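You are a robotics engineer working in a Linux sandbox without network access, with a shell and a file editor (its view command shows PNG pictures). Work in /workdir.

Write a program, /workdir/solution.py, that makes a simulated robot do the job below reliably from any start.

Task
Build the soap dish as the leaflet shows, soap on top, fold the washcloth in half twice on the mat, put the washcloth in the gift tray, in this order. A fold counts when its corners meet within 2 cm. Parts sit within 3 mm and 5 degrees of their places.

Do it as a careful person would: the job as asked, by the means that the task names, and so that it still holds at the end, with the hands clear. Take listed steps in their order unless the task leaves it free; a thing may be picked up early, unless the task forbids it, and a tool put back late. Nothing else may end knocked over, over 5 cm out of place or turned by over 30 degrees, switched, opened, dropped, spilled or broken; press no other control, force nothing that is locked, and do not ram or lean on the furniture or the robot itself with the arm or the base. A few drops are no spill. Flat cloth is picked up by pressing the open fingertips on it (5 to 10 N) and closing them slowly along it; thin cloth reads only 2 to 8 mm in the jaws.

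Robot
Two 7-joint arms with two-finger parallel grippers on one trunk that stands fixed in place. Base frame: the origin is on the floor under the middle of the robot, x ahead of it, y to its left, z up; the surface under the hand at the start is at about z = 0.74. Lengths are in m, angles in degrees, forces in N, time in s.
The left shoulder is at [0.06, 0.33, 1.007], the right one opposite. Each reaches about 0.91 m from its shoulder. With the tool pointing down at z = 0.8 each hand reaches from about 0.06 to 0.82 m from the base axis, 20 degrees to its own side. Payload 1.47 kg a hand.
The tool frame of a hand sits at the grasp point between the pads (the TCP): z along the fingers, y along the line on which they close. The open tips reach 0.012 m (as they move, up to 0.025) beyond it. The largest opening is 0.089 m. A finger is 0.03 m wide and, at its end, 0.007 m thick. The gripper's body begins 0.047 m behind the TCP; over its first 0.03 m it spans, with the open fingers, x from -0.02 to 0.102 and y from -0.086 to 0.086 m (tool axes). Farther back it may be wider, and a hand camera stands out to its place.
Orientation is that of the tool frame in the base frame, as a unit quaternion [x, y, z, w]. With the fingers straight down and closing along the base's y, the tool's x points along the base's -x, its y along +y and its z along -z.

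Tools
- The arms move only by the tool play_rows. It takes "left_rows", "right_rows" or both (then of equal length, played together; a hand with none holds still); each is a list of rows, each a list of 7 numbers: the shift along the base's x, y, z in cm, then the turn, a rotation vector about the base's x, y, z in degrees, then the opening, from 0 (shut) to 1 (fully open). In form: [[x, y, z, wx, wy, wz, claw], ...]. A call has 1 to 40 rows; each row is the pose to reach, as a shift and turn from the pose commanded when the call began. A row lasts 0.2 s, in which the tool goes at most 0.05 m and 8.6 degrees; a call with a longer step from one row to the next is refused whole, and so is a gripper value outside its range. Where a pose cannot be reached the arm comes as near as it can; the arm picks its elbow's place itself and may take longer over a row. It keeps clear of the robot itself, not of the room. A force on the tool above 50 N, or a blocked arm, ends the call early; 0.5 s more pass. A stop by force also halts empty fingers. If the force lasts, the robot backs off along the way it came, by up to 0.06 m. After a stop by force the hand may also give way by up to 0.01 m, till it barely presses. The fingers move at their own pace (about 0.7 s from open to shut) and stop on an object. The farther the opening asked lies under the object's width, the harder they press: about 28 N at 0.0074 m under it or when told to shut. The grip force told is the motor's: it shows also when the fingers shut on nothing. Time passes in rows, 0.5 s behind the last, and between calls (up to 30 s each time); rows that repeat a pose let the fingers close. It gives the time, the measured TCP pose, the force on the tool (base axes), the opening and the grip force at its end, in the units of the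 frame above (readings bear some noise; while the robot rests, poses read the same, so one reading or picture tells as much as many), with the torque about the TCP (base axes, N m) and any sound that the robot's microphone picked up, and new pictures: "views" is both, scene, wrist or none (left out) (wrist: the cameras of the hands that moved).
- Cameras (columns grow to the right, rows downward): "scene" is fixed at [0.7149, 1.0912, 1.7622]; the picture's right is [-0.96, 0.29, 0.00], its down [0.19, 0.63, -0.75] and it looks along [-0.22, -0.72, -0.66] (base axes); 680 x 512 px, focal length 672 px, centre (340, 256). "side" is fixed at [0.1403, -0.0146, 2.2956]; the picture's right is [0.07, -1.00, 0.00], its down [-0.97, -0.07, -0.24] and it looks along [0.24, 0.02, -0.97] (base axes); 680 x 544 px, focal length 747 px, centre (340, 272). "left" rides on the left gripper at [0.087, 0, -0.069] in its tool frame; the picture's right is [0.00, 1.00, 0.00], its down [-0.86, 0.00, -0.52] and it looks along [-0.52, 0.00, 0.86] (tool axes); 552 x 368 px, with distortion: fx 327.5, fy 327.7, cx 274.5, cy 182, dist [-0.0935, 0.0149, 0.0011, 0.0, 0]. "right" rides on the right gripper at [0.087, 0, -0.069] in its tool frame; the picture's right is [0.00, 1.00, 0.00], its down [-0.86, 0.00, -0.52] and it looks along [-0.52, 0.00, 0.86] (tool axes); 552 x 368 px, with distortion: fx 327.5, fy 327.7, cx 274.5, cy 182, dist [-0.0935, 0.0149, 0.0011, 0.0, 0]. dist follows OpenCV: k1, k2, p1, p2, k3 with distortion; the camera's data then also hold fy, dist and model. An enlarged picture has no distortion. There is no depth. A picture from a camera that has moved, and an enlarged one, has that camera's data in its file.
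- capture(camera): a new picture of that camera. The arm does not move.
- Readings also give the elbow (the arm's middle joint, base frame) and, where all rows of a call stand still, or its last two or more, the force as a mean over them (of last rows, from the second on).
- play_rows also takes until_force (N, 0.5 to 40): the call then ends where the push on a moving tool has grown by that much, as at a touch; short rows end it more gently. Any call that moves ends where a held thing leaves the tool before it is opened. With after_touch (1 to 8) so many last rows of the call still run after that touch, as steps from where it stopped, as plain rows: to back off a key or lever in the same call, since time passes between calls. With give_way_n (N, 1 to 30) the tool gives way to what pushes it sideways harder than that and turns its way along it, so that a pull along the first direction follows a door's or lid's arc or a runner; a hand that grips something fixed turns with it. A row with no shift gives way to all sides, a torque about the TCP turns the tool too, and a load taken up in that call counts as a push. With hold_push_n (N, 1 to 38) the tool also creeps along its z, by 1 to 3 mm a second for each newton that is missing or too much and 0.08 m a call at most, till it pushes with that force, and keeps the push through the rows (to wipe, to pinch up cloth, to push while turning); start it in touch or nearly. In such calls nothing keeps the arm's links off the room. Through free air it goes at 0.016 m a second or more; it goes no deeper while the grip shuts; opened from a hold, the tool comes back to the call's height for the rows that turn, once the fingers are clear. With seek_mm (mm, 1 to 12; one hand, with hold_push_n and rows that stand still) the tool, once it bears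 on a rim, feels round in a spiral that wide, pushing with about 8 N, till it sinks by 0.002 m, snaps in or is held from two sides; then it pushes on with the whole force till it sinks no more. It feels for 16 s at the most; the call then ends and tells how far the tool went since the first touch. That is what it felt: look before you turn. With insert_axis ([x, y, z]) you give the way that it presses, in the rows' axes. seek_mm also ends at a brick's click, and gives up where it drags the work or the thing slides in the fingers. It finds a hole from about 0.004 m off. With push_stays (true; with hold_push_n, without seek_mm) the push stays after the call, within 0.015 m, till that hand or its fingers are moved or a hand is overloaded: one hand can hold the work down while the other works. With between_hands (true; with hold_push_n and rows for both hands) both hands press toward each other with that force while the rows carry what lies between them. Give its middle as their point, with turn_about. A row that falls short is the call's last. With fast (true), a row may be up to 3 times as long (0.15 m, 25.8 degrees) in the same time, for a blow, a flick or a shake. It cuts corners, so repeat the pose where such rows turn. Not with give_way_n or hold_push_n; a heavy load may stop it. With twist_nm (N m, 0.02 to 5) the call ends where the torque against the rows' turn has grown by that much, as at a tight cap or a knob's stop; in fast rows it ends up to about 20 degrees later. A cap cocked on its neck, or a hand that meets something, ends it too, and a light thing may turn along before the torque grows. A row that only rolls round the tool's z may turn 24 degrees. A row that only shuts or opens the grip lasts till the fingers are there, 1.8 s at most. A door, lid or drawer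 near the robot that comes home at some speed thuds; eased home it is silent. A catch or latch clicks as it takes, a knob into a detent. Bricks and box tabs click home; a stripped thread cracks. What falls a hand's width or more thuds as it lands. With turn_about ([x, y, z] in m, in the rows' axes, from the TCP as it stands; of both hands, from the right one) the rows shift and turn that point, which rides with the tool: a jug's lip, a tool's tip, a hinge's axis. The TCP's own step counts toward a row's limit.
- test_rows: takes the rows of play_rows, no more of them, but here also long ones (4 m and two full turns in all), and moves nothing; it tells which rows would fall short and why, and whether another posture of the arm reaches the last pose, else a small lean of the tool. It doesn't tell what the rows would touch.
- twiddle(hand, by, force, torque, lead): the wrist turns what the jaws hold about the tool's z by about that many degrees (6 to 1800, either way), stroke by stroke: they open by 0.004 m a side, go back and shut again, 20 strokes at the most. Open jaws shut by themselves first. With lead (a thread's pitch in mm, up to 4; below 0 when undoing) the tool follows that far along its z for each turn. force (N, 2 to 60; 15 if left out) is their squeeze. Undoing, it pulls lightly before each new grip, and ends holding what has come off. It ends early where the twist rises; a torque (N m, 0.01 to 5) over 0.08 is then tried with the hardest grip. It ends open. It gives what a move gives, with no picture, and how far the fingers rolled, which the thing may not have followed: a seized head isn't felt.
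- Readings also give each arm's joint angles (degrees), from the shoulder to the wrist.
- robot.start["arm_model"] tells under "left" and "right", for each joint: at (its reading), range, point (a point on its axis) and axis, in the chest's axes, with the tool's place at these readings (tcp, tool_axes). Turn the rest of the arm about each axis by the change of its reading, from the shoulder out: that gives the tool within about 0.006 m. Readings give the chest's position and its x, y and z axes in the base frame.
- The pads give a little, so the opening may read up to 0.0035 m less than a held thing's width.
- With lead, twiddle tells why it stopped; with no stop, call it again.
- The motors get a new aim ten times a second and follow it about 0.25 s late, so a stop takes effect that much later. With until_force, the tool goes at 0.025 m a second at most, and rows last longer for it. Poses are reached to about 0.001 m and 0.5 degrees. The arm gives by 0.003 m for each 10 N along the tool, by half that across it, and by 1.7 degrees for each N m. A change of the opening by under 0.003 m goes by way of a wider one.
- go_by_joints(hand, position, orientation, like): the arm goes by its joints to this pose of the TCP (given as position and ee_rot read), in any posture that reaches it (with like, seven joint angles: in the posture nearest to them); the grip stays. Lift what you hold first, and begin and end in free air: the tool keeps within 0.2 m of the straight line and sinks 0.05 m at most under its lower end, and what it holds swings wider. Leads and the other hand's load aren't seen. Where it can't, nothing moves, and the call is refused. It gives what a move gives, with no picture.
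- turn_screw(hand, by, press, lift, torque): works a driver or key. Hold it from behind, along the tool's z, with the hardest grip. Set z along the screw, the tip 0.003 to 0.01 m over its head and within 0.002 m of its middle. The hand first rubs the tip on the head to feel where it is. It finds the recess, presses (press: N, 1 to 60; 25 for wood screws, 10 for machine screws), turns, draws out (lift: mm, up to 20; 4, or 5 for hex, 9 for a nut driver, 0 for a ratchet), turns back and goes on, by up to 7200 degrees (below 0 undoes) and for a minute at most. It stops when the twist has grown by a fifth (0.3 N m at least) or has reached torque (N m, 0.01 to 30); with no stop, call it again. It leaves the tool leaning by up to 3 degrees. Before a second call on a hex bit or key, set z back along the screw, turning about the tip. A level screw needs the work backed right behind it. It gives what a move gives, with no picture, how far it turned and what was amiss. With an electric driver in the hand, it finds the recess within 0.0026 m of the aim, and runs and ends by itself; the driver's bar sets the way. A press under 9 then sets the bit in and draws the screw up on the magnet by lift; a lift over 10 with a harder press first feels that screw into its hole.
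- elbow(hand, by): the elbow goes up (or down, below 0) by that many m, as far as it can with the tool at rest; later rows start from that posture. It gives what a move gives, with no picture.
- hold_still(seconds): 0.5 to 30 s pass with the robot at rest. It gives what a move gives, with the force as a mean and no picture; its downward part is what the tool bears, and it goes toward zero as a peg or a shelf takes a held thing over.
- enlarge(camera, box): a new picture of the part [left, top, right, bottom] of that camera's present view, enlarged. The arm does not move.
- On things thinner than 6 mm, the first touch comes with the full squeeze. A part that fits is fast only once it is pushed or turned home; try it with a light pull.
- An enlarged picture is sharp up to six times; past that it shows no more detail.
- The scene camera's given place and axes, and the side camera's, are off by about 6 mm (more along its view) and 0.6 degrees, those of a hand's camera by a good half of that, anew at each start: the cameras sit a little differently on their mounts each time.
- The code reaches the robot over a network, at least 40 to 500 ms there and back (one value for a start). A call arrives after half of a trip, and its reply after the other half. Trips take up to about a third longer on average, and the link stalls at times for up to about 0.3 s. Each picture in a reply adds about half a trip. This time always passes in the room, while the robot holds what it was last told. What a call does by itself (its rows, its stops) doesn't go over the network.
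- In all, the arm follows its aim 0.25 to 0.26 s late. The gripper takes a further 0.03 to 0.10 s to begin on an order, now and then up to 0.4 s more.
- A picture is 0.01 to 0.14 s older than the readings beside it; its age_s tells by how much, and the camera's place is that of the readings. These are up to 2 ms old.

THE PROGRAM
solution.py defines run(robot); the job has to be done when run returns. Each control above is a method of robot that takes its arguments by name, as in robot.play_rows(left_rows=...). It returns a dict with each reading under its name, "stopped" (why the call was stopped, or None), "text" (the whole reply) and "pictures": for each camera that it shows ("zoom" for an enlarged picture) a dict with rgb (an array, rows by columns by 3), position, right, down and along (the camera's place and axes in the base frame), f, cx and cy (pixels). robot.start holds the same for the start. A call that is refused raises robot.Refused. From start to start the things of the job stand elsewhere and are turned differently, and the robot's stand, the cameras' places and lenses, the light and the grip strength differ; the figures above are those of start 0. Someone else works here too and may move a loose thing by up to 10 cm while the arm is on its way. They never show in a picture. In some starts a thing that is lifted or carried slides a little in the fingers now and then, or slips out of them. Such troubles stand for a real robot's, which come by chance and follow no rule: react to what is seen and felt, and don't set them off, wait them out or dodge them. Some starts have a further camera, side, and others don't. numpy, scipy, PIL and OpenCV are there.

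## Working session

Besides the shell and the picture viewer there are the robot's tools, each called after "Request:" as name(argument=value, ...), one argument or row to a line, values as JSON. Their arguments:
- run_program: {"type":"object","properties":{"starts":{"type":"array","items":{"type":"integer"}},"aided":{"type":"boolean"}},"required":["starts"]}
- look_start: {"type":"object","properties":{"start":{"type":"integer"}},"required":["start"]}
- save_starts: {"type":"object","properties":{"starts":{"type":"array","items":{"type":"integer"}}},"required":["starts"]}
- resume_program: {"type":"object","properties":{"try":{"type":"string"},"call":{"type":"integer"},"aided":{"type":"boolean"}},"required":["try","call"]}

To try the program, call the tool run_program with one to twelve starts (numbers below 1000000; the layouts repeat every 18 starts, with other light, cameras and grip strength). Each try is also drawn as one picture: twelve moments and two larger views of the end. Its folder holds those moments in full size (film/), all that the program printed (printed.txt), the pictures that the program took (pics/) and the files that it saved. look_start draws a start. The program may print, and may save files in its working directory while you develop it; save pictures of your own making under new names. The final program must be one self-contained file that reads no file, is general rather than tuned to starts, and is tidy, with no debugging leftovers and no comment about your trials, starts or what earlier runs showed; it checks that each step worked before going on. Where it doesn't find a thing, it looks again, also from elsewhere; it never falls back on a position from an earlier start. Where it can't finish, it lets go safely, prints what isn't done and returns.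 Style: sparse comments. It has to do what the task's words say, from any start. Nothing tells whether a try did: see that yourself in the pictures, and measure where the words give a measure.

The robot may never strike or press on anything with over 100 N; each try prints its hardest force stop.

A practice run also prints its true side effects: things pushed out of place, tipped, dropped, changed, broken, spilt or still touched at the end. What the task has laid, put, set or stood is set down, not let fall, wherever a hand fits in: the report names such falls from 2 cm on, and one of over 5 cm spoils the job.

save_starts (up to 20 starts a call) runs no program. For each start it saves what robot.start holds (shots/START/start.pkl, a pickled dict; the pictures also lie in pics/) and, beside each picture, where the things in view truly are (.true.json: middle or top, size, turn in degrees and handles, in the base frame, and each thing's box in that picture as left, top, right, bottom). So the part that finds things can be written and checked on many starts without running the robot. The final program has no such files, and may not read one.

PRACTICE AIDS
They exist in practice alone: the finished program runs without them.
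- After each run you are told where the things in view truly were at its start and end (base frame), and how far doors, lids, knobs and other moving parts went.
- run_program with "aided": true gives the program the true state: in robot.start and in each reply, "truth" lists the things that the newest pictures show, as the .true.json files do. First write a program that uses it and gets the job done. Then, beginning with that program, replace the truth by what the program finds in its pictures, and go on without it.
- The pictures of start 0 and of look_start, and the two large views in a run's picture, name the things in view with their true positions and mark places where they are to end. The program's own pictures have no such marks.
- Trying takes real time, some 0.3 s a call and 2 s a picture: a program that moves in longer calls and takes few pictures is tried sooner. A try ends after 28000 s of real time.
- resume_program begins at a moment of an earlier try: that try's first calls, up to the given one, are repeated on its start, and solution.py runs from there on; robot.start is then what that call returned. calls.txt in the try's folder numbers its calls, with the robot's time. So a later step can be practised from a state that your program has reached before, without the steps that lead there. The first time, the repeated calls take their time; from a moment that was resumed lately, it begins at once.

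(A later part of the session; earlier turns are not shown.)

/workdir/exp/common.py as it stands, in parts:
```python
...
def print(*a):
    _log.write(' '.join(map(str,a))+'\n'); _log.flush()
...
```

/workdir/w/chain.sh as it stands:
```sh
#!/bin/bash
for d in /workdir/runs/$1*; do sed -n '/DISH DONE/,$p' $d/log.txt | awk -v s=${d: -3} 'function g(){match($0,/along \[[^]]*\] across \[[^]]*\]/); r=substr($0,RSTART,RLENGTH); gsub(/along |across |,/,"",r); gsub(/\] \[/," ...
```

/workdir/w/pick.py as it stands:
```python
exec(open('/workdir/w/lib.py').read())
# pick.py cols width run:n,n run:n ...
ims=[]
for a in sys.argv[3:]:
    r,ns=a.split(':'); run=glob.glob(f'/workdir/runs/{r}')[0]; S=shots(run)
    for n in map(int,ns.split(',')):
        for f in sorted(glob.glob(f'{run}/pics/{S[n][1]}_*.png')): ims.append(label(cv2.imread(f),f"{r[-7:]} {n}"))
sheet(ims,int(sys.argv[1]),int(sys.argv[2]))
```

```bash
cd /workdir; sed -i 's/ zA" substr($0,RSTART+3,RLENGTH-3)}/ zA" z}/; s/\/STATE 2\/{match($0,\/z \\\[\[-0-9\]\*\/);/\/STATE 2\/{match($0,\/z \\[[-0-9]*\/); z=substr($0,RSTART+3,RLENGTH-3);/; s/\${d: -2}/${d: -3}/' w/chain.sh; bash w/chain.sh 082; cat src/50_dish.py
```

```text
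108 #287 top-bottom(-3,-0) op3.2 arc[0 0 -6 -16|0 -3 1 0]
      S[0 4 2 -13|0 -2 -2 0] zA5 in18 room-83 yaw4 hitched8[0 4 2 -13|0 -2 -2 0]
      S[0 5 3 -16|0 -3 -3 -6] zA2 in22
108 #384 top-bottom(-2,-1) op4.9 arc[0 -1 -6 -14|0 -1 2 5]
      S[0 1 3 -8|0 -1 0 3] zA5 in11 room-84 yaw2 hitched9.2[0 1 3 -8|0 -1 0 1]
      S[0 6 8 -6|0 -4 -5 -10] zA-9 in13 room17 yaw0 shut9.9[0 3 2 -13|0 -7 -4 -11]
      S[0 10 11 -4|0 -3 -2 -3] zA7 in11

112 #261 top-bottom(-1,-5) op2.7 arc[0 -2 -11 -24|0 -4 -2 -1]
      S[0 5 -2 -18|0 -3 -4 0] zA5 in23
112 #383 top-bottom(-2,-0) op5.1 arc[0 3 -3 -10|0 -2 1 3]
      S[0 5 19 8|0 -3 -1 1] zA5 in11 room-86 yaw6 hitched11.7[0 5 19 7|0 -3 -1 1]
      S[0 3 16 6|0 -7 -8 -7] zA-4 in11 room15 yaw7 shut10[0 1 13 2|0 -7 -5 -5]
      S[0 7 22 12|0 -1 -1 -1] zA9 in9
113 #241 top-bottom(-2,2) op3.9 arc[0 2 -6 -14|0 -1 5 4]
      S[0 5 4 -7|0 -2 2 0] zA4 in18
113 #353 top-bottom(-2,-3) op4.5 arc[0 -1 -10 -17|0 -1 -4 -2]
      S[0 4 7 -5|0 0 -3 -1] zA5 in11 room-35 yaw4 hitched9.2[0 8 13 2|0 0 -1 0]
      S[0 9 13 1|0 -1 -7 -6] zA-5 in9 room15 yaw7 shut10.3[0 9 13 -2|0 -5 -6 -6]
      S[0 12 17 5|0 3 4 4] zA8 in10
114 #204 top-bottom(-9,6) op4.8 arc[0 4 -4 -15|0 -2 1 9]
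      S[0 7 11 -2|0 -2 -2 6] zA5 in11 room-73 yaw-5 hitched10[0 7 11 -3|0 -2 -2 6]
      S[0 9 13 -1|0 -4 -3 4] zA1 in12 room12 yaw0 shut10.3[0 8 10 -1|0 -4 -1 0]
      S[0 14 20 13|0 -4 -3 7] zA9 in11

116 #241 top-bottom(-2,-2) op2.9 arc[0 0 -5 -16|0 -3 0 -1]
      S[0 5 4 -12|0 -2 -2 0] zA5 in15 room-85 yaw-6 hitched8.4[0 5 4 -14|0 -2 -3 -2]
      S[0 5 5 -19|0 -3 -4 -7] zA1 in22
116 #447 top-bottom(6,-0) op4.8 arc[0 -8 -9 -16|0 -1 7 1]
      S[0 -5 4 -11|0 -3 6 -1] zA5 in13 room-95 yaw-7 hitched9.5[0 -5 3 -13|0 -3 5 -3]
      S[0 -3 7 -9|0 -11 -5 -13] zA-23 in12 room17 yaw-12 shut11.5[0 -8 -2 -21|0 -26 -20 -27]
      S[0 0 7 -13|0 -2 2 -7] zA33 in15 room-261 yaw-58
116 #600 top-bottom(-3,1) op4 arc[0 12 0 -10|0 3 6 7]
      S[0 14 8 -4|0 1 4 6] zA5 in18 room-84 yaw-5 hitched9.5[0 14 9 -2|0 1 5 6]
      S[0 16 14 4|0 -10 -8 -8] zA-17 in15 room16 yaw-7 shut10.4[0 14 10 -2|0 -9 -7 -10]
      S[0 17 15 3|0 -1 -1 -1] zA7 in9
118 #233 top-bottom(-1,1) op5 arc[0 0 -8 -15|0 1 4 4]
      S[0 6 6 -3|0 0 2 3] zA5 in10 room-84 yaw3 hitched9.3[0 7 6 -2|0 0 3 3]
      S[0 10 10 2|0 -5 -3 -2] zA2 in8 room5 yaw8 hitched8.3[0 10 10 2|0 -4 -2 -1]
      S[0 11 12 2|0 -7 -8 -9] zA-10 in10 room22 yaw7 shut9.9[0 9 8 -6|0 -9 -8 -10]
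      S[0 13 15 3|0 -5 -4 -3] zA7 in7
120 #236 top-bottom(-7,5) op5.1 arc[0 -2 -4 -15|0 -2 -4 5]
      S[0 2 5 -4|0 -3 -4 5] zA5 in12 room-37 yaw-7 hitched10.4[0 3 5 -7|0 -3 -4 3]
      S[0 3 4 -11|0 -3 -5 2] zA3 in15 room6 yaw2 hitched9.8[0 4 5 -12|0 -2 -4 1]
      S[0 4 5 -13|0 -4 -6 0] zA2 in17 room9 yaw8 hitched9.1[0 4 5 -14|0 -3 -5 0]
      S[0 3 5 -18|0 -5 -7 -5] zA-4 in21
120 #479 top-bottom(-7,0) op5.3 arc[0 -1 -13 -30|0 -1 -8 9]
      S[0 1 -5 -14|0 -1 -7 1] zA5 in12 room-39 yaw-8 hitched11.5[0 1 -4 -16|0 -1 -7 0]
      S[0 0 -7 -25|0 -2 -10 -7] zA2 in18 room11 yaw-3 shut9.5[0 1 -9 -22|0 -1 -5 -8]
      S[0 30 27 14|0 1 -10 -12] zA9 in9
121 #223 top-bottom(-2,-0) op4 arc[0 9 -5 -14|0 2 2 3]
      S[0 12 5 -6|0 2 2 4] zA5 in19
121 #307 top-bottom(-8,3) op4.8 arc[0 3 -5 -14|0 -1 1 8]
      S[0 4 6 -4|0 -2 0 8] zA5 in14 room-86 yaw6 hitched8.1[0 5 7 -2|0 -2 0 8]
      S[0 6 7 -5|0 -3 -2 4] zA1 in14 room10 yaw11 shut9.9[0 2 1 -9|0 -5 -3 -1]
      S[0 8 9 -4|0 0 1 4] zA7 in10
122 #201 top-bottom(-6,-1) op3.6 arc[0 -1 -6 -16|0 -2 -2 2]
      S[0 1 1 -11|0 -3 -4 3] zA5 in13 room-139 yaw-3 hitched8.4[0 2 3 -8|0 -2 -3 4]
      S[0 6 6 -9|0 -3 -5 -1] zA2 in15 room9 yaw1 shut9.6[0 3 2 -13|0 -7 -8 -9]
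      S[0 5 9 -6|0 -7 -9 -9] zA7 in12
124 #294 top-bottom(-9,6) op5.1 arc[0 7 4 -6|0 4 3 9]
      S[0 10 10 4|0 2 0 8] zA5 in40
124 #489 top-bottom(-7,5) op4.8 arc[0 4 -2 -14|0 0 3 9]
      S[0 5 10 -2|0 -1 -2 5] zA5 in11 room-81 yaw-1 hitched11.6[0 5 10 -2|0 -1 -2 4]
      S[0 6 12 0|0 -3 -5 -2] zA-4 in12 room12 yaw0 shut9.6[0 5 9 -2|0 -3 -3 -6]
      S[0 7 17 8|0 2 2 4] zA8 in6
# ---------------------------------------------------------------- the soap dish

CARRY_Z = 0.781
MAX_TROUBLES = 8
PITCHES = (0, -8, 8, -16, 16, -22, 22, -30, -38)
SLAT_GRIP, TIPPED_GRIP, SOAP_GRIP = 0.0085, 0.007, 0.02


def grip_pose(spot, yaw, pitch, depth, width=None):
    """Fingertips that deep under the spot, pitched in their own plane."""
    pose = Pose(spot.p - UP * (depth - 0.011 * abs(math.sin(math.radians(pitch)))), yaw, tuple(heading(yaw) * pitch), width)
    return pose.shifted(-0.025 * pose.axes[:, 2])


def held_ends(size):
    """The edges of a held box that the hand's camera sees: near top, near foot, far top."""
    edges = rim(rectangle(grown(size, -0.0003)), -0.0003, 0.001)
    near, far = (edges[(edges[:, 3] * side > 0.5) & (np.abs(edges[:, 1]) < size[1] / 2 - 0.002)] for side in (-1, 1))
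    return near, near * [1, 1, 1, -1, 1, 1] - [0, 0, size[2] - 0.0006, 0, 0, 0], far


@dataclass
class Load:
    """A box in the fingers: the middle of its top face and its axes, in the tool's frame."""
    size: tuple
    p: np.ndarray
    axes: np.ndarray

    @staticmethod
    def taken(size, spot, pose):
        p = (spot.p - pose.p) @ pose.axes
        return Load(size, p * [1, 0, 1], pose.axes.T @ Spot(spot.p, pose.yaw).frame[1])

    def frame(self, pose):
        return pose.p + pose.axes @ self.p, pose.axes @ self.axes

    def spot(self, pose):
        p, axes = self.frame(pose)
        return Spot(p, bearing(axes[:, 0]))

    def pose_at(self, spot, roll=0):
        axes = spot.frame[1] @ Rotation.from_euler("x", roll, degrees=True).as_matrix() @ self.axes.T
        return Pose.of(spot.p - axes @ self.p, Rotation.from_matrix(axes))

    def slid(self, x=0.0, y=0.0, z=0.0, pitch=0.0):
        return Load(self.size, self.p + self.axes @ [x, y, z], self.axes @ Rotation.from_euler("y", pitch, degrees=True).as_matrix())

    def seen(self, view, pose, xs, zs, pitches, ends=3):
        """The likeliest of these slides in the fingers, going by the box's ends in the picture."""
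        slides = np.array(list(itertools.product(xs, zs, pitches)))
        merit = -0.06 * np.linalg.norm(slides / [0.001, 0.001, 1.0], axis=1)
        turns = Rotation.from_euler("y", slides[:, 2:], degrees=True).as_matrix()
        origin, axes = self.frame(pose)
        for edge in held_ends(self.size)[:ends]:
            points = origin + (np.einsum("nij,mj->nmi", turns, edge[:, :3]) + slides[:, None, [0, 0, 1]] * [1, 0, 1]) @ axes.T
            pixels = view.project(points)
            below, above = (view.sample(view.log, pixels + [0, step]) for step in (1, -1))
            merit += np.sqrt(np.minimum(np.linalg.norm(np.median(below - above, axis=1), axis=-1) / 0.3, 2))
        x, z, pitch = slides[merit.argmax()]
        note("held", ends, round(x * 1000, 1), round(z * 1000, 1), pitch, round(merit.max(), 2), "prior", self.p * 1000)  # DEV
        return self.slid(x, 0, z, pitch), merit.max()

    def as_taken(self, view, pose):
        load, merit = self.seen(view, pose, np.linspace(-0.005, 0.005, 41), (0, 0.001, 0.002, 0.003), range(-5, 6))
        return load if merit > 2.2 else None

    def sunk(self, view, pose):
        return self.seen(view, pose, (0,), (0, -0.003, -0.0045, -0.006, -0.0075), (0,), ends=2)[0]


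class DishBuilder(Workplace):
    def __init__(self, robot):
        super().__init__(robot)
        self.dish = None
        self.filled = set()
        self.covered = self.doubtful = False
        self.held = {}
        self.slats = []
        self.cloth_points = np.zeros((0, 2))

    def pocket(self, k):
        return Spot(self.dish.point(POCKETS[k], 0, SLAT[2] - POCKET_DEPTH), self.dish.yaw + 90)

    def soap_place(self):
        return Spot(self.dish.point(0, 0, SLAT[2] - POCKET_DEPTH + SOAP[2]), self.dish.yaw)

    def floor_under(self, xy):
        if self.tray.outside(xy, TRAY) < 0:
            return self.dish.p[2] - DISH[2]
        return float(np.interp(self.mat.outside(xy, MAT), [-0.02, 0.02], [MAT_Z, TABLE_Z]))

    def refit_dish(self, view, span=0.004, hidden_by=(), or_at=()):
        boxes = [(self.pocket(k), SLAT) for k in self.filled]
        tops = [rim(rectangle(SLAT[1::-1], (POCKETS[k], 0)), SLAT[2] - POCKET_DEPTH, 0.004) for k in self.filled]
        shape = np.concatenate([in_sight(view, DISH_RIM, self.dish, boxes), *tops])
        guesses = [self.dish] + [replace(self.dish, p=at(xy, self.dish.p[2])) for xy in or_at]
        dish = max((refine(view, in_sight(view, shape, guess, hidden_by), guess, span, span * 400, 1e-5) for guess in guesses),
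                   key=lambda fit: fit.score)
        note("dish", dish)  # DEV
        if dish.score < (0.3 if dist(dish.p, self.dish.p) < 0.002 else 0.45):
            self.doubtful = True
            raise Failed("the dish is not where it was")
        self.dish = dish

    def slat_in(self, view, k):
        """Whether a slat lies in that pocket, as far as the picture shows."""
        pocket = self.pocket(k)
        slat, _ = fit_spot([view], SLAT_RIM, pocket, reaches=(3, 2))
        top, *gaps = np.median(view.sample(view.log[..., 1], view.project(
            [[pocket.point(x, y) for x in np.linspace(-0.04, 0.04, 21)] for y in (0, -0.011, 0.011)])), axis=1)
        gap = min(gaps)
        off = max(dist(slat.point(x), pocket.point(x)) for x in (-0.044, 0.044))
        note("slat_in", k, round(slat.score, 2), round(off * 1000, 1), round(float(top - gap), 2))  # DEV
        return slat.score > 0.55 and off < 0.002 and top > gap + 0.12

    def inspect_dish(self):
        """Looks from both ends of the dish, so that a slat that sits too high shows."""
        seen = []
        for end in (0.08, -0.08):
            view = self.look("right", self.dish.p, 0.27, aside=end * heading(self.dish.yaw))
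            self.refit_dish(view, 0.015)
            seen.append({k for k in range(len(POCKETS)) if self.slat_in(view, k)})
        self.filled = seen[0] & seen[1]

    def locate_dish(self, views=()):
        self.locate_tray(views)
        self.doubtful = False
        guess = dish_in(self.tray)
        if self.dish:
            self.dish = replace(guess, p=at(guess.p, self.dish.p[2]), yaw=self.dish.yaw + wrap(guess.yaw - self.dish.yaw, 180))
            if not self.covered:
                self.inspect_dish()
        else:
            self.dish = self.calibrate("right", self.round_views("right", guess, 0.865), DISH_RIM, guess, 0.008, 0.022)
            if not self.dish:
                raise Failed("the dish is not in its compartment")

    def follow_tray(self):
        """Finds the tray anew; the dish has gone along with it."""
        former = self.tray
        self.locate_tray()
        self.dish = replace(self.dish, p=at(self.tray.point(*former.local(self.dish.p)), self.dish.p[2]),
                            yaw=self.dish.yaw + wrap(self.tray.yaw - former.yaw))

    def note_slats(self, view):
        """Replaces what was known of the slats and the cloth by what this view shows."""
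        found = find_slats(view, self.mat, self.tray, self.mat.p, (0.3, 0.62), 0.0025)
        ends = [np.array([s.point(0.05), s.point(-0.05)]) for s in self.slats]
        self.slats = [s for s, e in zip(self.slats, ends) if not view.sees(e, 12).all()]
        for slat in found:
            same = [s for s in self.slats if s.outside(slat.p, SLAT) < 0.008]
            if all(slat.score > s.score for s in same):
                self.slats = [s for s in self.slats if all(s is not q for q in same)] + [slat]
        plan = Plan(view, self.mat.p, (0.4, 0.62), 0.755, 0.005)
        old = self.cloth_points[~view.sees(np.c_[self.cloth_points, np.full(len(self.cloth_points), plan.z)])]
        self.cloth_points = np.r_[old, plan.points[(plan.green > 0.5) & (plan.points[..., 0] > self.mat.p[0] - 0.2)][:, :2]]

    def locate_slats(self):
        self.slats = []
        for hand, offset in (("left", (-0.02, 0.33)), ("right", (-0.02, -0.05)), ("left", (-0.08, 0.15)), ("left", (0.1, 0.42)), ("right", (0, -0.35))):
            self.note_slats(self.look(hand, self.mat.point(*offset), 0.48))
            if sum(s.score > 0.75 for s in self.slats) >= len(POCKETS) - len(self.filled):
                break
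        note("slats", self.slats)  # DEV

    def grips(self, hand, spot, depth, pitch):
        poses = (grip_pose(spot, spot.yaw + flip, pitch, depth) for flip in (0, 180))
        return [p for p in poses if self.feasible(hand, p) and self.feasible(hand, p.level(CRUISE))]

    def least_pitch(self, hand, spot, depth):
        return next((abs(pitch) for pitch in PITCHES if self.grips(hand, spot, depth, pitch)), 99)

    def plan_carry(self, hand, spot, target, depth, most=99):
        """Poses to take a thing up and to set it down, with the same pitch of the hand and the least turning."""
        for pitch in (pitch for pitch in PITCHES if abs(pitch) <= most):
            pairs = list(itertools.product(self.grips(hand, spot, depth, pitch), self.grips(hand, target, depth, pitch)))
            if pairs:
                return min(pairs, key=lambda pair: abs(wrist_turn(hand, pair[0]) - wrist_turn(hand, pair[1]))
                           + 0.3 * sum(abs(wrist_turn(hand, p) - 180) for p in pair))
        return None

    def sight(self, hand, slat, grasp, depth):
        """Hovers over a slat until it lies where the hand expects it; gives its place, the grasp and the view."""
        pitch = float(np.dot(grasp.lean, heading(grasp.yaw)))
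        for _ in range(4):
            view = self.look_from(hand, grasp.raised(0.065, width=0.07))
            found = self.find_slat(view, slat)
            note("sight", slat, found)  # DEV
            if not found:
                break
            steady = dist(found.p, slat.p) < 0.015 and abs(wrap(found.yaw - slat.yaw, 180)) < 12
            slat = found
            grasp = grip_pose(slat, grasp.yaw + wrap(slat.yaw - grasp.yaw, 180), pitch, depth)
            if not self.feasible(hand, grasp):
                break
            if steady:
                return replace(slat, yaw=grasp.yaw), grasp, view
        raise Failed("a slat is not where it was")

    def take(self, hand, spot, size, grasp, width, leeway=0.003):
        self.move(hand, grasp.raised(0.035, width=width), grasp.raised(0.02))
        if self.lower(hand, grasp, step=0.005) and self.pose(hand).p[2] > grasp.p[2] + leeway:
            raise Failed("something is in the fingers' way")
        self.settle(hand, grasp.level(max(grasp.p[2], self.pose(hand).p[2] - 0.001)), 0.001, 2)
        self.move(hand, *[replace(self.aim[hand], width=w) for w in (size[1] + 0.008, size[1] + 0.002, size[1] - 0.004, 0, 0)], views="wrist")
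        note("took", self.opening(hand))  # DEV
        if abs(self.opening(hand) - size[1] + 0.0005) > leeway:
            raise Failed("the grip missed")
        return Load.taken(size, spot, self.pose(hand))

    def holds(self, hand, load):
        self.held[hand] = load
        if self.opening(hand) < load.size[1] - 0.004:
< truncated lines 280-307 >
...d, goal.raised(0.012))
        self.lower(hand, goal.raised(-0.006), 5, 0.003)
        self.release(hand, load)

    def free_spots(self):
        """Places for a slat on the mat, clear of other things, the handiest first."""
        for x, y, yaw in itertools.product((-0.11, -0.06, 0, 0.05), (0, 0.05, 0.1, -0.05, 0.13, -0.1), (90, 45, 135, 0)):
            spot = Spot(self.mat.point(x, y, SLAT[2]), yaw, size=SLAT)
            line = np.array([spot.point(t) for t in np.linspace(-0.044, 0.044, 7)])
            if (self.tray.outside(line, TRAY).min() > 0.045 and all(s.outside(line, SLAT).min() > 0.04 for s in self.slats)
                    and (spot.outside(self.cloth_points, SLAT) > 0.04).all()):
                yield spot

    def find_slat(self, view, near):
        """The slat nearest to that place, upright or tipped on its side."""
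        found = [s for s in find_slats(view, self.mat, self.tray, near.p, 0.1, 0.0015) if dist(s.p, near.p) < 0.05]
        if not found:
            return None
        rough = min(found, key=lambda s: dist(s.p, near.p) - 0.03 * s.score)
        floor = self.floor_under(rough.p)
        upright, tipped = (replace(refine(view, shape, replace(rough, p=at(rough.p, floor + size[2])), 0.007, 6, 0.0003), size=size)
                           for shape, size in ((SLAT_RIM, SLAT), (TIPPED_RIM, TIPPED_SLAT)))
        note("upright/tipped", rough, upright, tipped)  # DEV
        slat = tipped if tipped.score > upright.score + 0.05 else upright
        return slat if slat.score > 0.4 else None

    def take_slat(self, hand, slat, grasp):
        pads = np.array([slat.point(x + slat.local(grasp.p)[0], y * slat.size[1]) for x in (-0.015, 0, 0.015) for y in (-0.5, 0.5)])
        room = min([s.outside(pads, SLAT).min() for s in self.slats] + [abs(self.tray.outside(pads, TRAY)).min()])
        load = self.take(hand, slat, slat.size, grasp, slat.size[1] + float(np.clip(room - 0.007, 0.007, 0.024)))
        load = load.as_taken(self.view(hand, self.last), self.pose(hand))
        if not load:
            raise Failed("a slat lies badly in the fingers")
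        return load

    def uncover(self, hand, slat, grasp, view):
        """Draws a slat out by its bare end if the cloth is in the fingers' way; gives its new place."""
        xs = np.arange(-0.044, 0.045, 0.004)
        cloth = view.sample(view.green, view.project([[slat.point(x, y, -0.004) for x in xs] for y in np.linspace(-0.018, 0.018, 7)])) > 0.5
        if not (cloth[3].any() or cloth[:, np.abs(xs) < 0.021].any()):
            return None
        bare, way = max((0.004 * cloth.any(0)[::-way].argmax(), way) for way in (1, -1))
        note("uncover", bare, way)  # DEV
        out = at(heading(slat.yaw) * way, 0)
        load = self.take(hand, slat, slat.size, grasp.shifted(out * min(0.064 - bare, 0.048)), slat.size[1] + 0.012)
        self.move(hand, self.aim[hand].raised(0.002), self.aim[hand].shifted(out * (0.105 - bare) + UP * 0.002), step=0.012)
        self.release(hand, load)
        return replace(slat, p=slat.p + out * (0.105 - bare))

    def stand_up(self, hand, slat, grasp):
        """Passes a tipped slat by its ends to the other hand, which is at a right angle; gives that hand's load."""
        grasp = grasp.shifted(at(heading(grasp.yaw) * -0.022, 0))
        load = self.take_slat(hand, slat, grasp)
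        taker, middle = other(hand), Spot(np.array([0.5, np.clip(self.mat.p[1], -0.1, 0.05), 0.808]), 180)
        self.carry(hand, load, load.pose_at(middle))
        self.move(hand, load.pose_at(middle, SIDE[hand] * 45), step=0.02)
        self.holds(hand, load)
        top, axes = load.frame(self.pose(hand))
        centre = top - axes[:, 2] * TIPPED_SLAT[2] / 2
        axes = axes @ Rotation.from_euler("x", -SIDE[hand] * 90, degrees=True).as_matrix()
        passed = Load.taken(SLAT, Spot(np.zeros(3), 180), grip_pose(Spot(np.array([-0.023, 0, 0]), 180), 180, 0, SLAT_GRIP))
        tool = axes @ passed.axes.T
        meet = replace(Pose.of(centre + axes[:, 2] * SLAT[2] / 2 - tool @ passed.p, Rotation.from_matrix(tool)), width=0.03)
        self.travel_all({taker: meet.shifted(-0.06 * tool[:, 2])})
        if self.lower(taker, meet):
            raise Failed("the hands met badly")
        self.settle(taker, meet, 0.0007, 2)
        self.move(taker, *[replace(self.aim[taker], width=w) for w in (0.02, 0.014, 0.008, 0, 0)])
        self.holds(taker, passed)
        self.held.pop(hand)
        self.grip({hand: 0.03}, rows=2)
        self.move(hand, self.aim[hand].shifted(-0.07 * self.aim[hand].axes[:, 2]), step=0.015)
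        self.travel_all({hand: self.parking(hand)})
        self.move(taker, passed.pose_at(middle), step=0.02)
        return taker, passed

    def pass_on(self, hand, load, pocket):
        """Sets the slat down where the right hand can take it on to its pocket."""
        for spot in self.free_spots():
            if self.plan_carry("right", spot, pocket, SLAT_GRIP, self.least_pitch("right", pocket, SLAT_GRIP)):
                ways = [way for way in (spot, replace(spot, yaw=spot.yaw + 180)) if self.feasible(hand, load.pose_at(way))]
                if ways:
                    self.set_down(hand, load, min(ways, key=lambda way: abs(wrist_turn(hand, load.pose_at(way)) - 180)))
                    return spot
        raise Failed("there is no room to pass a slat on")

    def fetch(self, slat, pocket):
        """Gets the slat into the right hand, by way of the mat where need be; gives the load and its heading."""
        for _ in range(6):
            plan = slat.size == SLAT and self.plan_carry("right", slat, pocket, SLAT_GRIP, self.least_pitch("right", pocket, SLAT_GRIP))
            depth = SLAT_GRIP if slat.size == SLAT else TIPPED_GRIP
            hand = "right" if plan else min(HANDS, key=lambda h: self.least_pitch(h, slat, depth) + dist(slat.p, SHOULDER[h]))
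            grasps = plan or self.plan_carry(hand, slat, slat, depth)
            if not grasps:
                raise Failed("a slat is out of reach")
            size, (slat, grasp, view) = slat.size, self.sight(hand, slat, grasps[0], depth)
            drawn = self.uncover(hand, slat, grasp, view)
            if drawn or slat.size != size:
                slat = drawn or slat
                continue
            if plan:
                return self.take_slat(hand, slat, grasp), plan[1].yaw
            hand, load = (hand, self.take_slat(hand, slat, grasp)) if size == SLAT else self.stand_up(hand, slat, grasp)
            slat = self.pass_on(hand, load, pocket)
        raise Failed("a slat does not get to the right hand")

    def insert(self, hand, goal):
        """Lowers the slat; where it bears on the rim, rubs it round lightly. Tells whether it is home."""
        for gap in (0.006, 0.004):
            self.close_in(hand, goal.raised(POCKET_DEPTH + gap))
        self.lower(hand, self.aim[hand].raised(-POCKET_DEPTH - 0.008), 4, 0.0015)
        note("touch", np.round((self.pose(hand).p - goal.p) * 1000, 1), self.force(hand))  # DEV
        for radius in (0.0014, 0.0026):
            if not 0.0028 < self.pose(hand).p[2] - goal.p[2] < POCKET_DEPTH + 0.005:
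                break
            start, turns = self.aim[hand], np.sqrt(np.linspace(0.02, 1, 24))
            spiral = [start.shifted(at(heading(720 * t) * radius * t, 0)) for t in turns]
            self.move(hand, *spiral, start, start, hold_push_n=2.5, insert_axis=[0, 0, -1])
            note("rub", np.round((self.pose(hand).p - goal.p) * 1000, 1), self.force(hand))  # DEV
        return self.pose(hand).p[2] - goal.p[2] < 0.0056

    def seat(self, k, taken, yaw):
        hand, load = "right", taken

        def place():
            return replace(self.pocket(k), yaw=yaw + wrap(self.pocket(k).yaw - yaw, 180))

        for _ in range(2):
            view = self.view(hand, self.carry(hand, load, load.pose_at(place()).raised(POCKET_DEPTH + 0.01), views="wrist"))
            load = taken.sunk(view, self.pose(hand))
            self.refit_dish(view, hidden_by=[(load.spot(self.pose(hand)), load.size)])
            home = self.insert(hand, load.pose_at(place()))
            self.holds(hand, load)
            if home:
                break
        else:
            self.doubtful = True
            raise Failed("a slat does not go into its pocket")
        self.release(hand, load)
        aside = at(heading(self.dish.yaw) * -0.06 * np.sign(POCKETS[k]), 0.035)
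        self.filled.add(k)
        view = self.view(hand, self.move(hand, *[self.aim[hand].shifted(aside, width=0.07)] * 2, views="wrist"))
        self.refit_dish(view)
        if not self.slat_in(view, k):
            self.doubtful = True
            raise Failed("a slat does not sit in its pocket")

    def clear_stray(self):
        """Takes a slat that lies loose in the tray back to the mat."""
        hand, seated = "right", [self.pocket(k) for k in self.filled]
        stray = max((find_stray(self.look(hand, self.tray.point(x), 0.3), self.tray, seated) for x in (DISH_BAY, BIG_BAY)), key=lambda s: s.score)
        note("stray", stray)  # DEV
        if stray.score < 0.85:
            return
        views = [self.look(hand, stray.p, 0.22, aside=aside * perp(heading(stray.yaw))) for aside in (0.04, -0.04)]
        stray = measure_stray(views, stray)
        note("stray", stray, stray.size)  # DEV
        grasps = self.plan_carry(hand, stray, stray, TIPPED_GRIP)
        if grasps:
            self.doubtful = True
            self.travel({hand: grasps[0].raised(0.065, width=0.03)})
            self.take(hand, stray, stray.size, grasps[0], stray.size[1] + 0.009, leeway=0.006)
            load = Load.taken(SLAT if self.opening(hand) < 0.0145 else TIPPED_SLAT, stray, self.pose(hand))
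            self.pass_on(hand, load, self.pocket(0))

    def add_slat(self):
        missing = [k for k in range(len(POCKETS)) if k not in self.filled]
        k = max(missing, key=lambda k: self.pocket(k).p @ unit(self.dish.p - SHOULDER["left"]))
        if not self.slats:
            self.locate_slats()
            if len(self.slats) < len(missing):
                self.clear_stray()
                if self.doubtful:
                    return
        if not self.slats:
            self.doubtful = True
            raise Failed("a slat is nowhere to be seen")
        likely = sorted(self.slats, key=lambda s: -s.score)[:len(missing)]
        slat = min(likely, key=lambda s: dist(s.p, self.dish.p) - min(s.score, 0.9) + (s.outside(self.cloth_points, SLAT) < 0.005).any())
        self.slats = [s for s in self.slats if s is not slat]
        self.seat(k, *self.fetch(slat, self.pocket(k)))

    def soap_error(self):
        """The soap on the slats, and how far it lies from its place, where 1 is too far."""
        view = self.look("right", self.dish.p, 0.24)
        soap = find_soap(view, self.dish.p, 0.11, self.soap_place().p[2])
        if not soap or self.dish.outside(soap.p, DISH) > 0:
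            return None, None
        self.refit_dish(view, 0.01, [(soap, SOAP)], or_at=[soap.p])
        note("soap", soap, self.dish.local(soap.p) * 1000, wrap(soap.yaw - self.dish.yaw, 180))  # DEV
        return soap, max(dist(soap.p, self.dish.p) / 0.0018, abs(wrap(soap.yaw - self.dish.yaw, 180)) / 3)

    def locate_soap(self):
        for target in (self.tray.point(BIG_BAY), self.tray.p, *(self.mat.point(x, y) for y in (-0.4, -0.2, 0) for x in (-0.1, 0.1))):
            for _ in range(3):
                soap = find_soap(self.look("right", target, 0.25), target, 0.15, self.floor_under(target) + SOAP[2])
                if not soap:
                    break
                if dist(soap.p, target) < 0.025:
                    return soap
                target = soap.p
        raise Failed("the soap is nowhere to be seen")

    def add_soap(self, soap):
        hand, plan = "right", self.plan_carry("right", soap, self.soap_place(), SOAP_GRIP)
        if not plan:
            raise Failed("the soap is out of reach")
        self.travel({hand: plan[0].raised(0.065, width=0.072)})
        load = self.take(hand, soap, SOAP, plan[0], 0.072)

        def goal():
            return load.pose_at(replace(self.soap_place(), yaw=plan[1].yaw + wrap(self.dish.yaw - plan[1].yaw, 180)))

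        view = self.view(hand, self.carry(hand, load, goal().raised(0.012), views="wrist"))
        self.refit_dish(view, hidden_by=[(load.spot(self.pose(hand)), load.size)])
        for gap in (0.008, 0.006):
            self.close_in(hand, goal().raised(gap))
        self.lower(hand, self.aim[hand].raised(-0.011), 4, 0.002)
        self.held.pop(hand)
        self.grip({hand: 0.06}, rows=2)
        self.move(hand, self.aim[hand].raised(0.003, width=0.07), self.aim[hand].raised(0.06, width=0.07), step=0.02)

    def put_back(self, hand):
        """Sets what the hand holds down in a safe place."""
        load = self.held[hand]
        if load.size == SOAP:
            self.set_down(hand, load, Spot(at(self.tray.point(BIG_BAY), self.floor_under(self.tray.p) + SOAP[2]), self.aim[hand].yaw))
        else:
            self.pass_on(hand, load, self.pocket(0))

    def let_go(self, hand):
        """Frees the hand without dropping anything, and takes it up."""
        try:
            if hand in self.held:
                self.put_back(hand)
        except Failed:
            if self.held.pop(hand, None):
                self.doubtful = True
                self.lower(hand, self.aim[hand].level(0.765), 5)
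        self.grip({hand: max(self.width[hand], min(self.opening(hand) + 0.008, MAX_OPEN))})
        self.move(hand, self.aim[hand].level(max(self.aim[hand].p[2], CRUISE)))

    def build_step(self):
        """Does the next thing that the dish needs; tells whether it is finished."""
        if self.doubtful:
            self.locate_dish()
            self.slats = []
        if len(self.filled) < len(POCKETS):
            self.add_slat()
            return False
        if not self.covered:
            self.inspect_dish()
            self.covered = len(self.filled) == len(POCKETS)
            if self.covered:
                self.add_soap(self.locate_soap())
            return False
        soap, error = self.soap_error()
        if not soap:
            self.covered = False
        elif error > 1:
            self.add_soap(soap)
        return bool(soap and error <= 1)

    def build_dish(self):
        views = self.locate_mat()
        self.calibrate_left(views["left"])
        self.locate_dish(views["left"] + views["right"])
        troubles = 0
        for _ in range(24):
            try:
                if self.build_step():
                    return
            except Failed as trouble:
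                note("TROUBLE", trouble)  # DEV
                for hand in HANDS:
                    self.let_go(hand)
                self.slats, troubles = [], troubles + 1
                if troubles > MAX_TROUBLES:
                    raise
        raise Failed("the dish does not come out right")
```

```bash
cd /workdir; cat > w/t32.py <<'E'
import re,glob,numpy as np
for d in sorted(glob.glob('/workdir/runs/08[012]*')):
    L=open(d+'/log.txt').read().split('DISH DONE')[-1].split('\n'); st=None; out=[]
    for i,l in enumerate(L):
        if ' cloth ' in l and '<' in l:
            cs=np.array([[float(a),float(b)] for a,b in re.findall(r'<(-?[\d.]+),(-?[\d.]+),',l)][1:])
        if ' TRUE ' in l: tr=np.array(eval(l.split('TRUE ')[1].split(' open')[0]))
        if ' sides ' in l: sides=l.split('sides ')[1]
        if 'STATE 1 True' in l: st=1; c1=cs; tb=l.split('top-bottom ')[1]; sc=None
        if st==1 and ' scoop ' in l: sc=float(re.search(r'scoop \[\[([\d.e-]+)',l).group(1))*1000
        if st==1 and 'TROUBLE' in l: out.append(f'   miss {sc} {tb} {l[-30:]}'); st=None
        if 'PROBE arc' in l: op=float(re.search(r'\] (0\.0\d+)',l).group(1))*1000
        if 'STATE 2 True' in l and st==1:
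            st=2; o=eval(re.search(r'order (\[.*?\])',l).group(1)); al=eval(re.search(r'along (\[.*?\])',l).group(1))
            A=tr[o[0],:2]; a=c1[np.linalg.norm(c1-A,axis=1).argmin()]; b=cs[np.linalg.norm(cs-A,axis=1).argmin()]
            far=c1[np.argsort(np.linalg.norm(c1-A,axis=1))[2]]; f=(a-far)/np.linalg.norm(a-far)
            ins=re.search(r'inset ([\d.]+)',L[i+1]); 
            out.append(f'  sc {sc:.1f} op {op:.1f} {tb} al {al} true {max(al)} est {(b-a)@f:.0f} in {float(ins.group(1))*1000 if ins else 0:.0f} {sides[2:32]}')
    print(d[-12:]); print('\n'.join(out))
E
python3 w/t32.py; sed -n 1,166p src/40_workplace.py | grep -n -A22 "def twisted\|def parking" | head -90
```

```text
/080_start36
   miss 2.8 (-2,-1) (-2,1)  did not take both layers flat
  sc 4.4 op 4.7 (-2,3) (-2,0) al [0, 9, 11, 1] true 11 est 10 in 0 [0.149 0.157 0.148 0.144] 0.93
  sc 4.4 op 3.9 (-2,2) (-0,2) al [0, 12, 9, -2] true 12 est 6 in 0 [0.143 0.156 0.151 0.147] 0.94
/080_start37
  sc 4.7 op 4.8 (-3,2) (-0,2) al [0, 12, 17, 8] true 17 est 13 in 0 [0.149 0.161 0.148 0.144] 0.92
/080_start38
  sc 4.6 op 3.2 (-1,-2) (-1,0) al [0, 1, -1, -14] true 1 est 5 in 0 [0.146 0.153 0.155 0.148] 0.96
  sc 4.9 op 3.5 (-3,2) (-0,4) al [0, 15, 12, 1] true 15 est 7 in 0 [0.144 0.159 0.149 0.148] 0.93
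/080_start41
  sc 4.4 op 4.9 (-1,0) (-2,-1) al [0, 2, 4, -3] true 4 est 6 in 0 [0.148 0.152 0.149 0.144] 0.95
  sc 4.7 op 5.5 (-0,3) (-0,2) al [0, 10, 10, 3] true 10 est 6 in 0 [0.148 0.154 0.145 0.144] 0.94
  sc 4.0 op 3.8 (-2,-1) (-1,-1) al [0, 6, 6, -6] true 6 est 7 in 0 [0.145 0.155 0.145 0.149] 0.91
/080_start42
  sc 4.8 op 4.0 (-3,2) (-3,1) al [0, 5, 8, -5] true 8 est 9 in 0 [0.146 0.156 0.149 0.143] 0.94
/080_start44
  sc 4.8 op 3.2 (-4,6) (29,9) al [0, 20, 9, -4] true 20 est -6 in 0 [0.155 0.158 0.157 0.146] 0.89
/080_start48
  sc 4.4 op 3.2 (-6,-1) (-2,-1) al [0, 3, -2, -13] true 3 est 2 in 0 [0.147 0.15 0.152 0.145] 0.956
  sc 5.1 op 2.8 (-3,-1) (-3,-0) al [0, 9, 5, -11] true 9 est 8 in 0 [0.145 0.155 0.155 0.144] 0.94
  sc 4.2 op 4.8 (-7,1) (-3,2) al [0, 9, 7, -3] true 9 est 5 in 0 [0.147 0.153 0.154 0.145] 0.95
/080_start52
  sc 4.1 op 2.7 (-5,1) (-1,-1) al [0, 7, 6, -41] true 7 est 5 in 0 [0.146 0.172 0.149 0.146] 0.90
  sc 4.6 op 4.8 (-6,2) (-0,-1) al [0, 9, 7, -2] true 9 est 7 in 0 [0.146 0.157 0.152 0.144] 0.94
  sc 4.5 op 2.8 (-6,0) (-0,-1) al [0, 9, 10, -5] true 10 est 10 in 0 [0.145 0.159 0.151 0.146] 0.95
/081_start57
  sc 4.4 op 4.4 (-2,1) (-0,-1) al [0, 12, 7, -5] true 12 est 9 in 17 [0.148 0.156 0.15 0.147] 0.952
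/081_start61
  sc 4.2 op 2.7 (-3,1) (-3,0) al [0, 10, 6, -8] true 10 est 6 in 17 [0.146 0.156 0.155 0.146] 0.94
  sc 4.3 op 3.1 (-4,2) (-1,2) al [0, 13, 12, -5] true 13 est 9 in 16 [0.143 0.16 0.154 0.146] 0.941
/081_start63
  sc 4.8 op 5.2 (-2,-3) (-3,-1) al [0, 1, 1, -8] true 1 est 2 in 8 [0.151 0.154 0.152 0.149] 0.94
/081_start64
  sc 4.5 op 3.3 (-2,-2) (-3,3) al [0, 11, 10, -5] true 11 est 8 in 14 [0.145 0.157 0.151 0.144] 0.95
/081_start65
  sc 4.5 op 3.1 (-4,5) (-1,4) al [0, 9, 8, -5] true 9 est 3 in 15 [0.148 0.154 0.153 0.146] 0.94
/081_start68
  sc 4.4 op 2.6 (-2,-3) (-1,-1) al [0, 0, 1, -14] true 1 est 8 in 15 [0.143 0.153 0.153 0.145] 0.96
  sc 4.6 op 3.3 (-4,-0) (-1,1) al [0, 13, 12, -2] true 13 est 9 in 15 [0.146 0.16 0.152 0.146] 0.949
/081_start69
   miss 2.8 (0,-5) (-4,-2)  did not take both layers flat
  sc 4.5 op 4.0 (-5,-0) (-4,-2) al [0, 6, 5, -2] true 6 est 5 in 10 [0.15 0.151 0.151 0.145] 0.964
/081_start71
   miss 3.6 (-4,-4) (-2,-3)  did not take both layers flat
   miss 3.1 (-1,-3) (-2,-3)  did not take both layers flat
   miss 3.6 (-2,2) (-2,-3)  did not take both layers flat
  sc 4.4 op 3.3 (-7,8) (-2,-3) al [0, 2, -6, -13] true 2 est -4 in 13 [0.149 0.144 0.161 0.139] 0.92
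082_start108
  sc 4.7 op 3.2 (-3,-0) (-3,-0) al [0, 4, 2, -13] true 4 est 3 in 18 [0.146 0.155 0.15 0.149] 0.952
  sc 4.9 op 4.9 (-2,-1) (-1,-1) al [0, 1, 3, -8] true 3 est 4 in 11 [0.151 0.153 0.142 0.147] 0.91
082_start109

082_start112
  sc 4.6 op 2.7 (-1,-5) (-3,-2) al [0, 5, -2, -18] true 5 est 5 in 23 [0.149 0.159 0.149 0.15] 0.954
  sc 4.7 op 5.1 (-2,-0) (-2,3) al [0, 5, 19, 8] true 19 est 16 in 11 [0.155 0.161 0.15 0.142] 0.910
082_start113
  sc 5.7 op 3.9 (-2,2) (-0,3) al [0, 5, 4, -7] true 5 est -0 in 19 [0.147 0.151 0.143 0.149] 0.93
  sc 5.1 op 4.5 (-2,-3) (-1,-1) al [0, 4, 7, -5] true 7 est 9 in 11 [0.148 0.156 0.147 0.143] 0.94
082_start114
  sc 4.8 op 4.8 (-9,6) (-2,5) al [0, 7, 11, -2] true 11 est 7 in 11 [0.136 0.158 0.144 0.143] 0.92
082_start115

082_start116
  sc 4.3 op 2.9 (-2,-2) (-3,0) al [0, 5, 4, -12] true 5 est 4 in 16 [0.145 0.154 0.146 0.147] 0.94
  sc 4.8 op 4.8 (6,-0) (1,-8) al [0, -5, 4, -11] true 4 est -8 in 14 [0.15 0.154 0.137 0.145] 0.947
  sc 4.4 op 4.0 (-3,1) (3,2) al [0, 14, 8, -4] true 14 est 6 in 18 [0.149 0.155 0.142 0.146] 0.93
082_start118
  sc 4.4 op 5.0 (-1,1) (1,-2) al [0, 6, 6, -3] true 6 est 4 in 10 [0.146 0.154 0.146 0.146] 0.94
082_start120
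   miss 3.7 (-6,-2) (-2,-1)  did not take both layers flat
  sc 5.1 op 5.1 (-7,5) (-2,-1) al [0, 2, 5, -4] true 5 est 3 in 12 [0.153 0.147 0.151 0.144] 0.96
   miss 3.5 (-6,-1) (-1,-2)  did not take both layers flat
  sc 5.7 op 5.3 (-7,0) (-1,-2) al [0, 1, -5, -14] true 1 est -5 in 12 [0.153 0.139 0.152 0.144] 0.95
082_start121
  sc 4.1 op 4.0 (-2,-0) (-0,2) al [0, 12, 5, -6] true 12 est 9 in 19 [0.151 0.157 0.148 0.149] 0.94
  sc 4.8 op 4.8 (-8,3) (-0,1) al [0, 4, 6, -4] true 6 est 3 in 14 [0.14 0.153 0.146 0.154] 0.914
082_start122
   miss 2.7 (-2,-4) (-1,-2)  did not take both layers flat
  sc 4.5 op 3.6 (-6,-1) (-1,-2) al [0, 1, 1, -11] true 1 est 1 in 13 [0.147 0.152 0.151 0.146] 0.93
082_start124
   miss 3.1 (-5,-3) (-1,-6)  did not take both layers flat
   miss 3.0 (-4,-6) (-1,-6)  did not take both layers flat
   miss 3.0 (-5,-1) (-1,-6)  did not take both layers flat
   miss 3.7 (-8,8) (2,5)  did not take both layers flat
  sc 5.1 op 5.1 (-9,6) (2,5) al [0, 10, 10, 4] true 10 est 4 in 40 [0.149 0.154 0.148 0.143] 0.95
   miss 3.1 (-3,1) (-3,-1)  did not take both layers flat
   miss 2.7 (-4,-7) (-3,-1)  did not take both layers flat
   miss 2.8 (-5,-5) (-3,-1)  did not take both layers flat
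   miss 3.1 (-3,-3) (-3,-1)  did not take both layers flat
   miss 2.7 (-5,-5) (-3,-1)  did not take both layers flat
   miss 3.1 (-6,-1) (-3,-1)  did not take both layers flat
   miss 2.7 (-4,-5) (-3,-1)  did not take both layers flat
  sc 4.8 op 4.8 (-7,5) (-1,4) al [0, 5, 10, -2] true 10 est 7 in 11 [0.147 0.158 0.15 0.147] 0.947
34:    def parking(self, hand):
35-        aside = 0.54 if hand == "left" else 0.42 - self.mat.p[1]
36-        return Pose(np.array([0.38, SIDE[hand] * aside, 1.0]), 180 + SIDE[hand] * 10, width=MAX_OPEN)
37-
38-    def travel(self, goals, **options):
39-        """Takes empty hands over everything on the table to these poses; an idle hand makes room."""
40-        for hand in HANDS:
41-            if hand not in goals and not self.arrived(hand, self.parking(hand), 0.03):
42-                self.travel_all({hand: self.parking(hand)})
43-        return self.travel_all(goals, **options)
44-
45-    def travel_all(self, goals, **options):
46-        for attempt in range(3):
47-            paths = {}
48-            for hand, goal in goals.items():
49-                if self.twisted(hand):
50-                    self.change_posture(hand, self.parking(hand))
51-                self.raise_elbow(hand)
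52-                now = self.aim[hand]
53-                floor = CRUISE if dist(now.p, goal.p) > 0.03 or abs(wrap(now.yaw - goal.yaw)) > 20 else 0
54-                paths[hand] = [now.level(max(now.p[2], floor), width=None), goal.level(max(goal.p[2], floor)), goal, goal]
55-            reply = self.move_all(paths, step=0.07, turn=20, fast=True, **options)
56-            short = [hand for hand, goal in goals.items() if not self.arrived(hand, goal, 0.03 if goal.p[2] > 0.9 else 0.009)]
--
68:    def twisted(self, hand):
69-        """Whether the shoulder has flipped over, which brings its joints near their stops."""
70-        first, _, third = self.last[hand + "_joint angles"][:3]
71-        return abs(first - third) > 160
72-
73-    def change_posture(self, hand, goal):
74-        self.move(hand, self.aim[hand].level(max(self.aim[hand].p[2], 0.93)))
75-        goal = goal.level(max(goal.p[2], 0.93))
76-        try:
77-            self.call("go_by_joints", hand=hand, position=goal.p.tolist(), orientation=goal.rot.as_quat().tolist(),
78-                      like=[0, 10, 0, 110, 0, 55, SIDE[hand] * (wrist_turn(hand, goal) - 180)])
79-        except Failed as why:
80-            note("posture", why)  # DEV
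81-            return
82-        self.aim[hand] = self.pose(hand)
83-        note("posture", hand, self.aim[hand], self.last[hand + "_joint angles"])  # DEV
84-
85-    def look_from(self, hand, pose):
86-        return self.view(hand, self.travel({hand: pose}, views="wrist"))
87-
88-    def look(self, hand, target, height, aside=(0, 0)):
89-        """Near the shoulder the hand is turned so that the arm need not fold up, which swings the elbow out."""
90-        for lift, turn in itertools.product(np.arange(0, 0.3, 0.04), range(0, 121, 30)):
```

```bash
cd /workdir; sed -n '/^#5[0-9] /,/^#7[7] /p' runs/082_start109/log.txt | cut -c1-220 | head -40; sed -n 133,165p src/50_dish.py >/dev/null; sed -n 195,228p src/50_dish.py; python3 w/pick.py 2 552 082_start109:61,62 082_start120:509,511 2>&1 | tail -3; ls runs/082_start109/pics | sed -n 20,32p; ls runs/082_start120/pics | tail -8; head -3 runs/082_start115/calls.txt | cut -c1-300
```

```text
#50 t102 STOP stopped in row 13 (right hand): the held thing left the tool; the commanded pose is now the measured one
#50 t102 TROUBLE a part slipped out of the fingers
#55 t107 tray <621.8,-307.3,765.9 y42.0 s0.87>
#56 t110 dish <545.6,-373.7,760.7 y131.7 s0.89>
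#56 t110 slat_in 0 1 0.5 0.78
#56 t110 slat_in 1 0.15 1.6 0.37
#56 t110 slat_in 2 0.14 1.7 0
#56 t110 slat_in 3 0.14 1.1 0.02
#56 t110 slat_in 4 0.19 1.4 0.02
#56 t110 slat_in 5 0.39 1.6 -0.02
#57 t113 dish <545.6,-374.1,760.7 y131.7 s0.88>
#57 t113 slat_in 0 0.98 0.6 0.49
#57 t113 slat_in 1 0.26 1 0.06
#57 t113 slat_in 2 0.25 2 -0.01
#57 t113 slat_in 3 0.11 0.6 0
#57 t113 slat_in 4 0.11 1.2 -0
#57 t113 slat_in 5 0.25 3.1 -1.44
#61 t122 slats [<478.4,269.4,758.0 y70.0 s0.98> <538.4,264.4,758.0 y110.0 s0.96> <528.4,-228.1,758.0 y45.0 s1.00> <553.4,139.4,758.0 y25.0 s0.98> <440.9,154.4,758.0 y95.0 s0.97>]
#62 t125 upright/tipped <527.4,-227.6,758.0 y45.0 s0.98> <530.2,-231.9,757.4 y45.3 s0.51> <527.8,-231.6,752.3 y45.1 s0.92>
#62 t125 sight <528.4,-228.1,758.0 y45.0 s1.00> <527.8,-231.6,752.3 y45.1 s0.92>
#63 t127 upright/tipped <529.8,-226.6,758.0 y45.0 s0.98> <530.0,-232.2,757.4 y45.3 s0.55> <527.7,-231.9,752.4 y44.8 s0.84>
#63 t127 sight <527.8,-231.6,752.3 y225.1 s0.92> <527.7,-231.9,752.4 y44.8 s0.84>
#65 t130 TROUBLE something is in the fingers' way
#73 t143 slats [<528.4,-228.1,758.0 y45.0 s1.00> <478.4,266.9,758.0 y70.0 s0.99> <440.9,154.4,758.0 y95.0 s0.98> <550.9,136.9,758.0 y25.0 s0.97> <538.4,261.9,758.0 y110.0 s0.96>]
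#74 t146 upright/tipped <528.9,-227.6,758.0 y45.0 s0.98> <530.1,-232.1,757.4 y45.3 s0.50> <527.6,-231.9,752.3 y45.1 s0.86>
#74 t146 sight <528.4,-228.1,758.0 y45.0 s1.00> <527.6,-231.9,752.3 y45.1 s0.86>
#75 t147 upright/tipped <529.6,-226.9,758.0 y45.0 s0.97> <530.4,-232.5,757.4 y44.9 s0.54> <527.9,-231.9,752.3 y45.2 s0.88>
#75 t147 sight <527.6,-231.9,752.3 y225.1 s0.86> <527.9,-231.9,752.3 y45.2 s0.88>
#77 t150 TROUBLE something is in the fingers' way
                break
            if steady:
                return replace(slat, yaw=grasp.yaw), grasp, view
        raise Failed("a slat is not where it was")

    def take(self, hand, spot, size, grasp, width, leeway=0.003):
        self.move(hand, grasp.raised(0.035, width=width), grasp.raised(0.02))
        if self.lower(hand, grasp, step=0.005) and self.pose(hand).p[2] > grasp.p[2] + leeway:
            raise Failed("something is in the fingers' way")
        self.settle(hand, grasp.level(max(grasp.p[2], self.pose(hand).p[2] - 0.001)), 0.001, 2)
        self.move(hand, *[replace(self.aim[hand], width=w) for w in (size[1] + 0.008, size[1] + 0.002, size[1] - 0.004, 0, 0)], views="wrist")
        note("took", self.opening(hand))  # DEV
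        if abs(self.opening(hand) - size[1] + 0.0005) > leeway:
            raise Failed("the grip missed")
        return Load.taken(size, spot, self.pose(hand))

    def holds(self, hand, load):
        self.held[hand] = load
        if self.opening(hand) < load.size[1] - 0.004:
            del self.held[hand]
            self.doubtful = self.doubtful or self.tray.outside(self.pose(hand).p, TRAY) < 0.06
            raise Failed("a part slipped out of the fingers")

    def carry(self, hand, load, goal, **options):
        """Carries the load low over the table to that pose."""
        self.raise_elbow(hand)
        now = self.aim[hand]
        way = np.linspace(now.p[:2], goal.p[:2], 30)
        over_cloth = len(self.cloth_points) and np.linalg.norm(way[:, None] - self.cloth_points, axis=-1).min() < 0.045
        below = now.p[2] - load.frame(now)[0][2] + load.size[2]
        z = max(below + (0.803 if over_cloth else CARRY_Z), goal.p[2])
        for path, more in (([now.level(z, width=None), goal.level(z)], {"step": 0.035}), ([goal, goal], {"step": 0.01, **options})):
            reply = self.move(hand, *path, **more)
            self.holds(hand, load)
    for f in sorted(glob.glob(f'{run}/pics/{S[n][1]}_*.png')): ims.append(label(cv2.imread(f),f"{r[-7:]} {n}"))
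                                            ~^^^
KeyError: 509
008_left.png
011_right.json
011_right.png
012_right.json
012_right.png
014_right.json
014_right.png
015_right.json
015_right.png
016_right.json
016_right.png
021_left.json
021_left.png
558_right.json
558_right.png
564_right.json
564_right.png
569_right.json
569_right.png
570_right.json
570_right.png
1 1.1 s elbow
```

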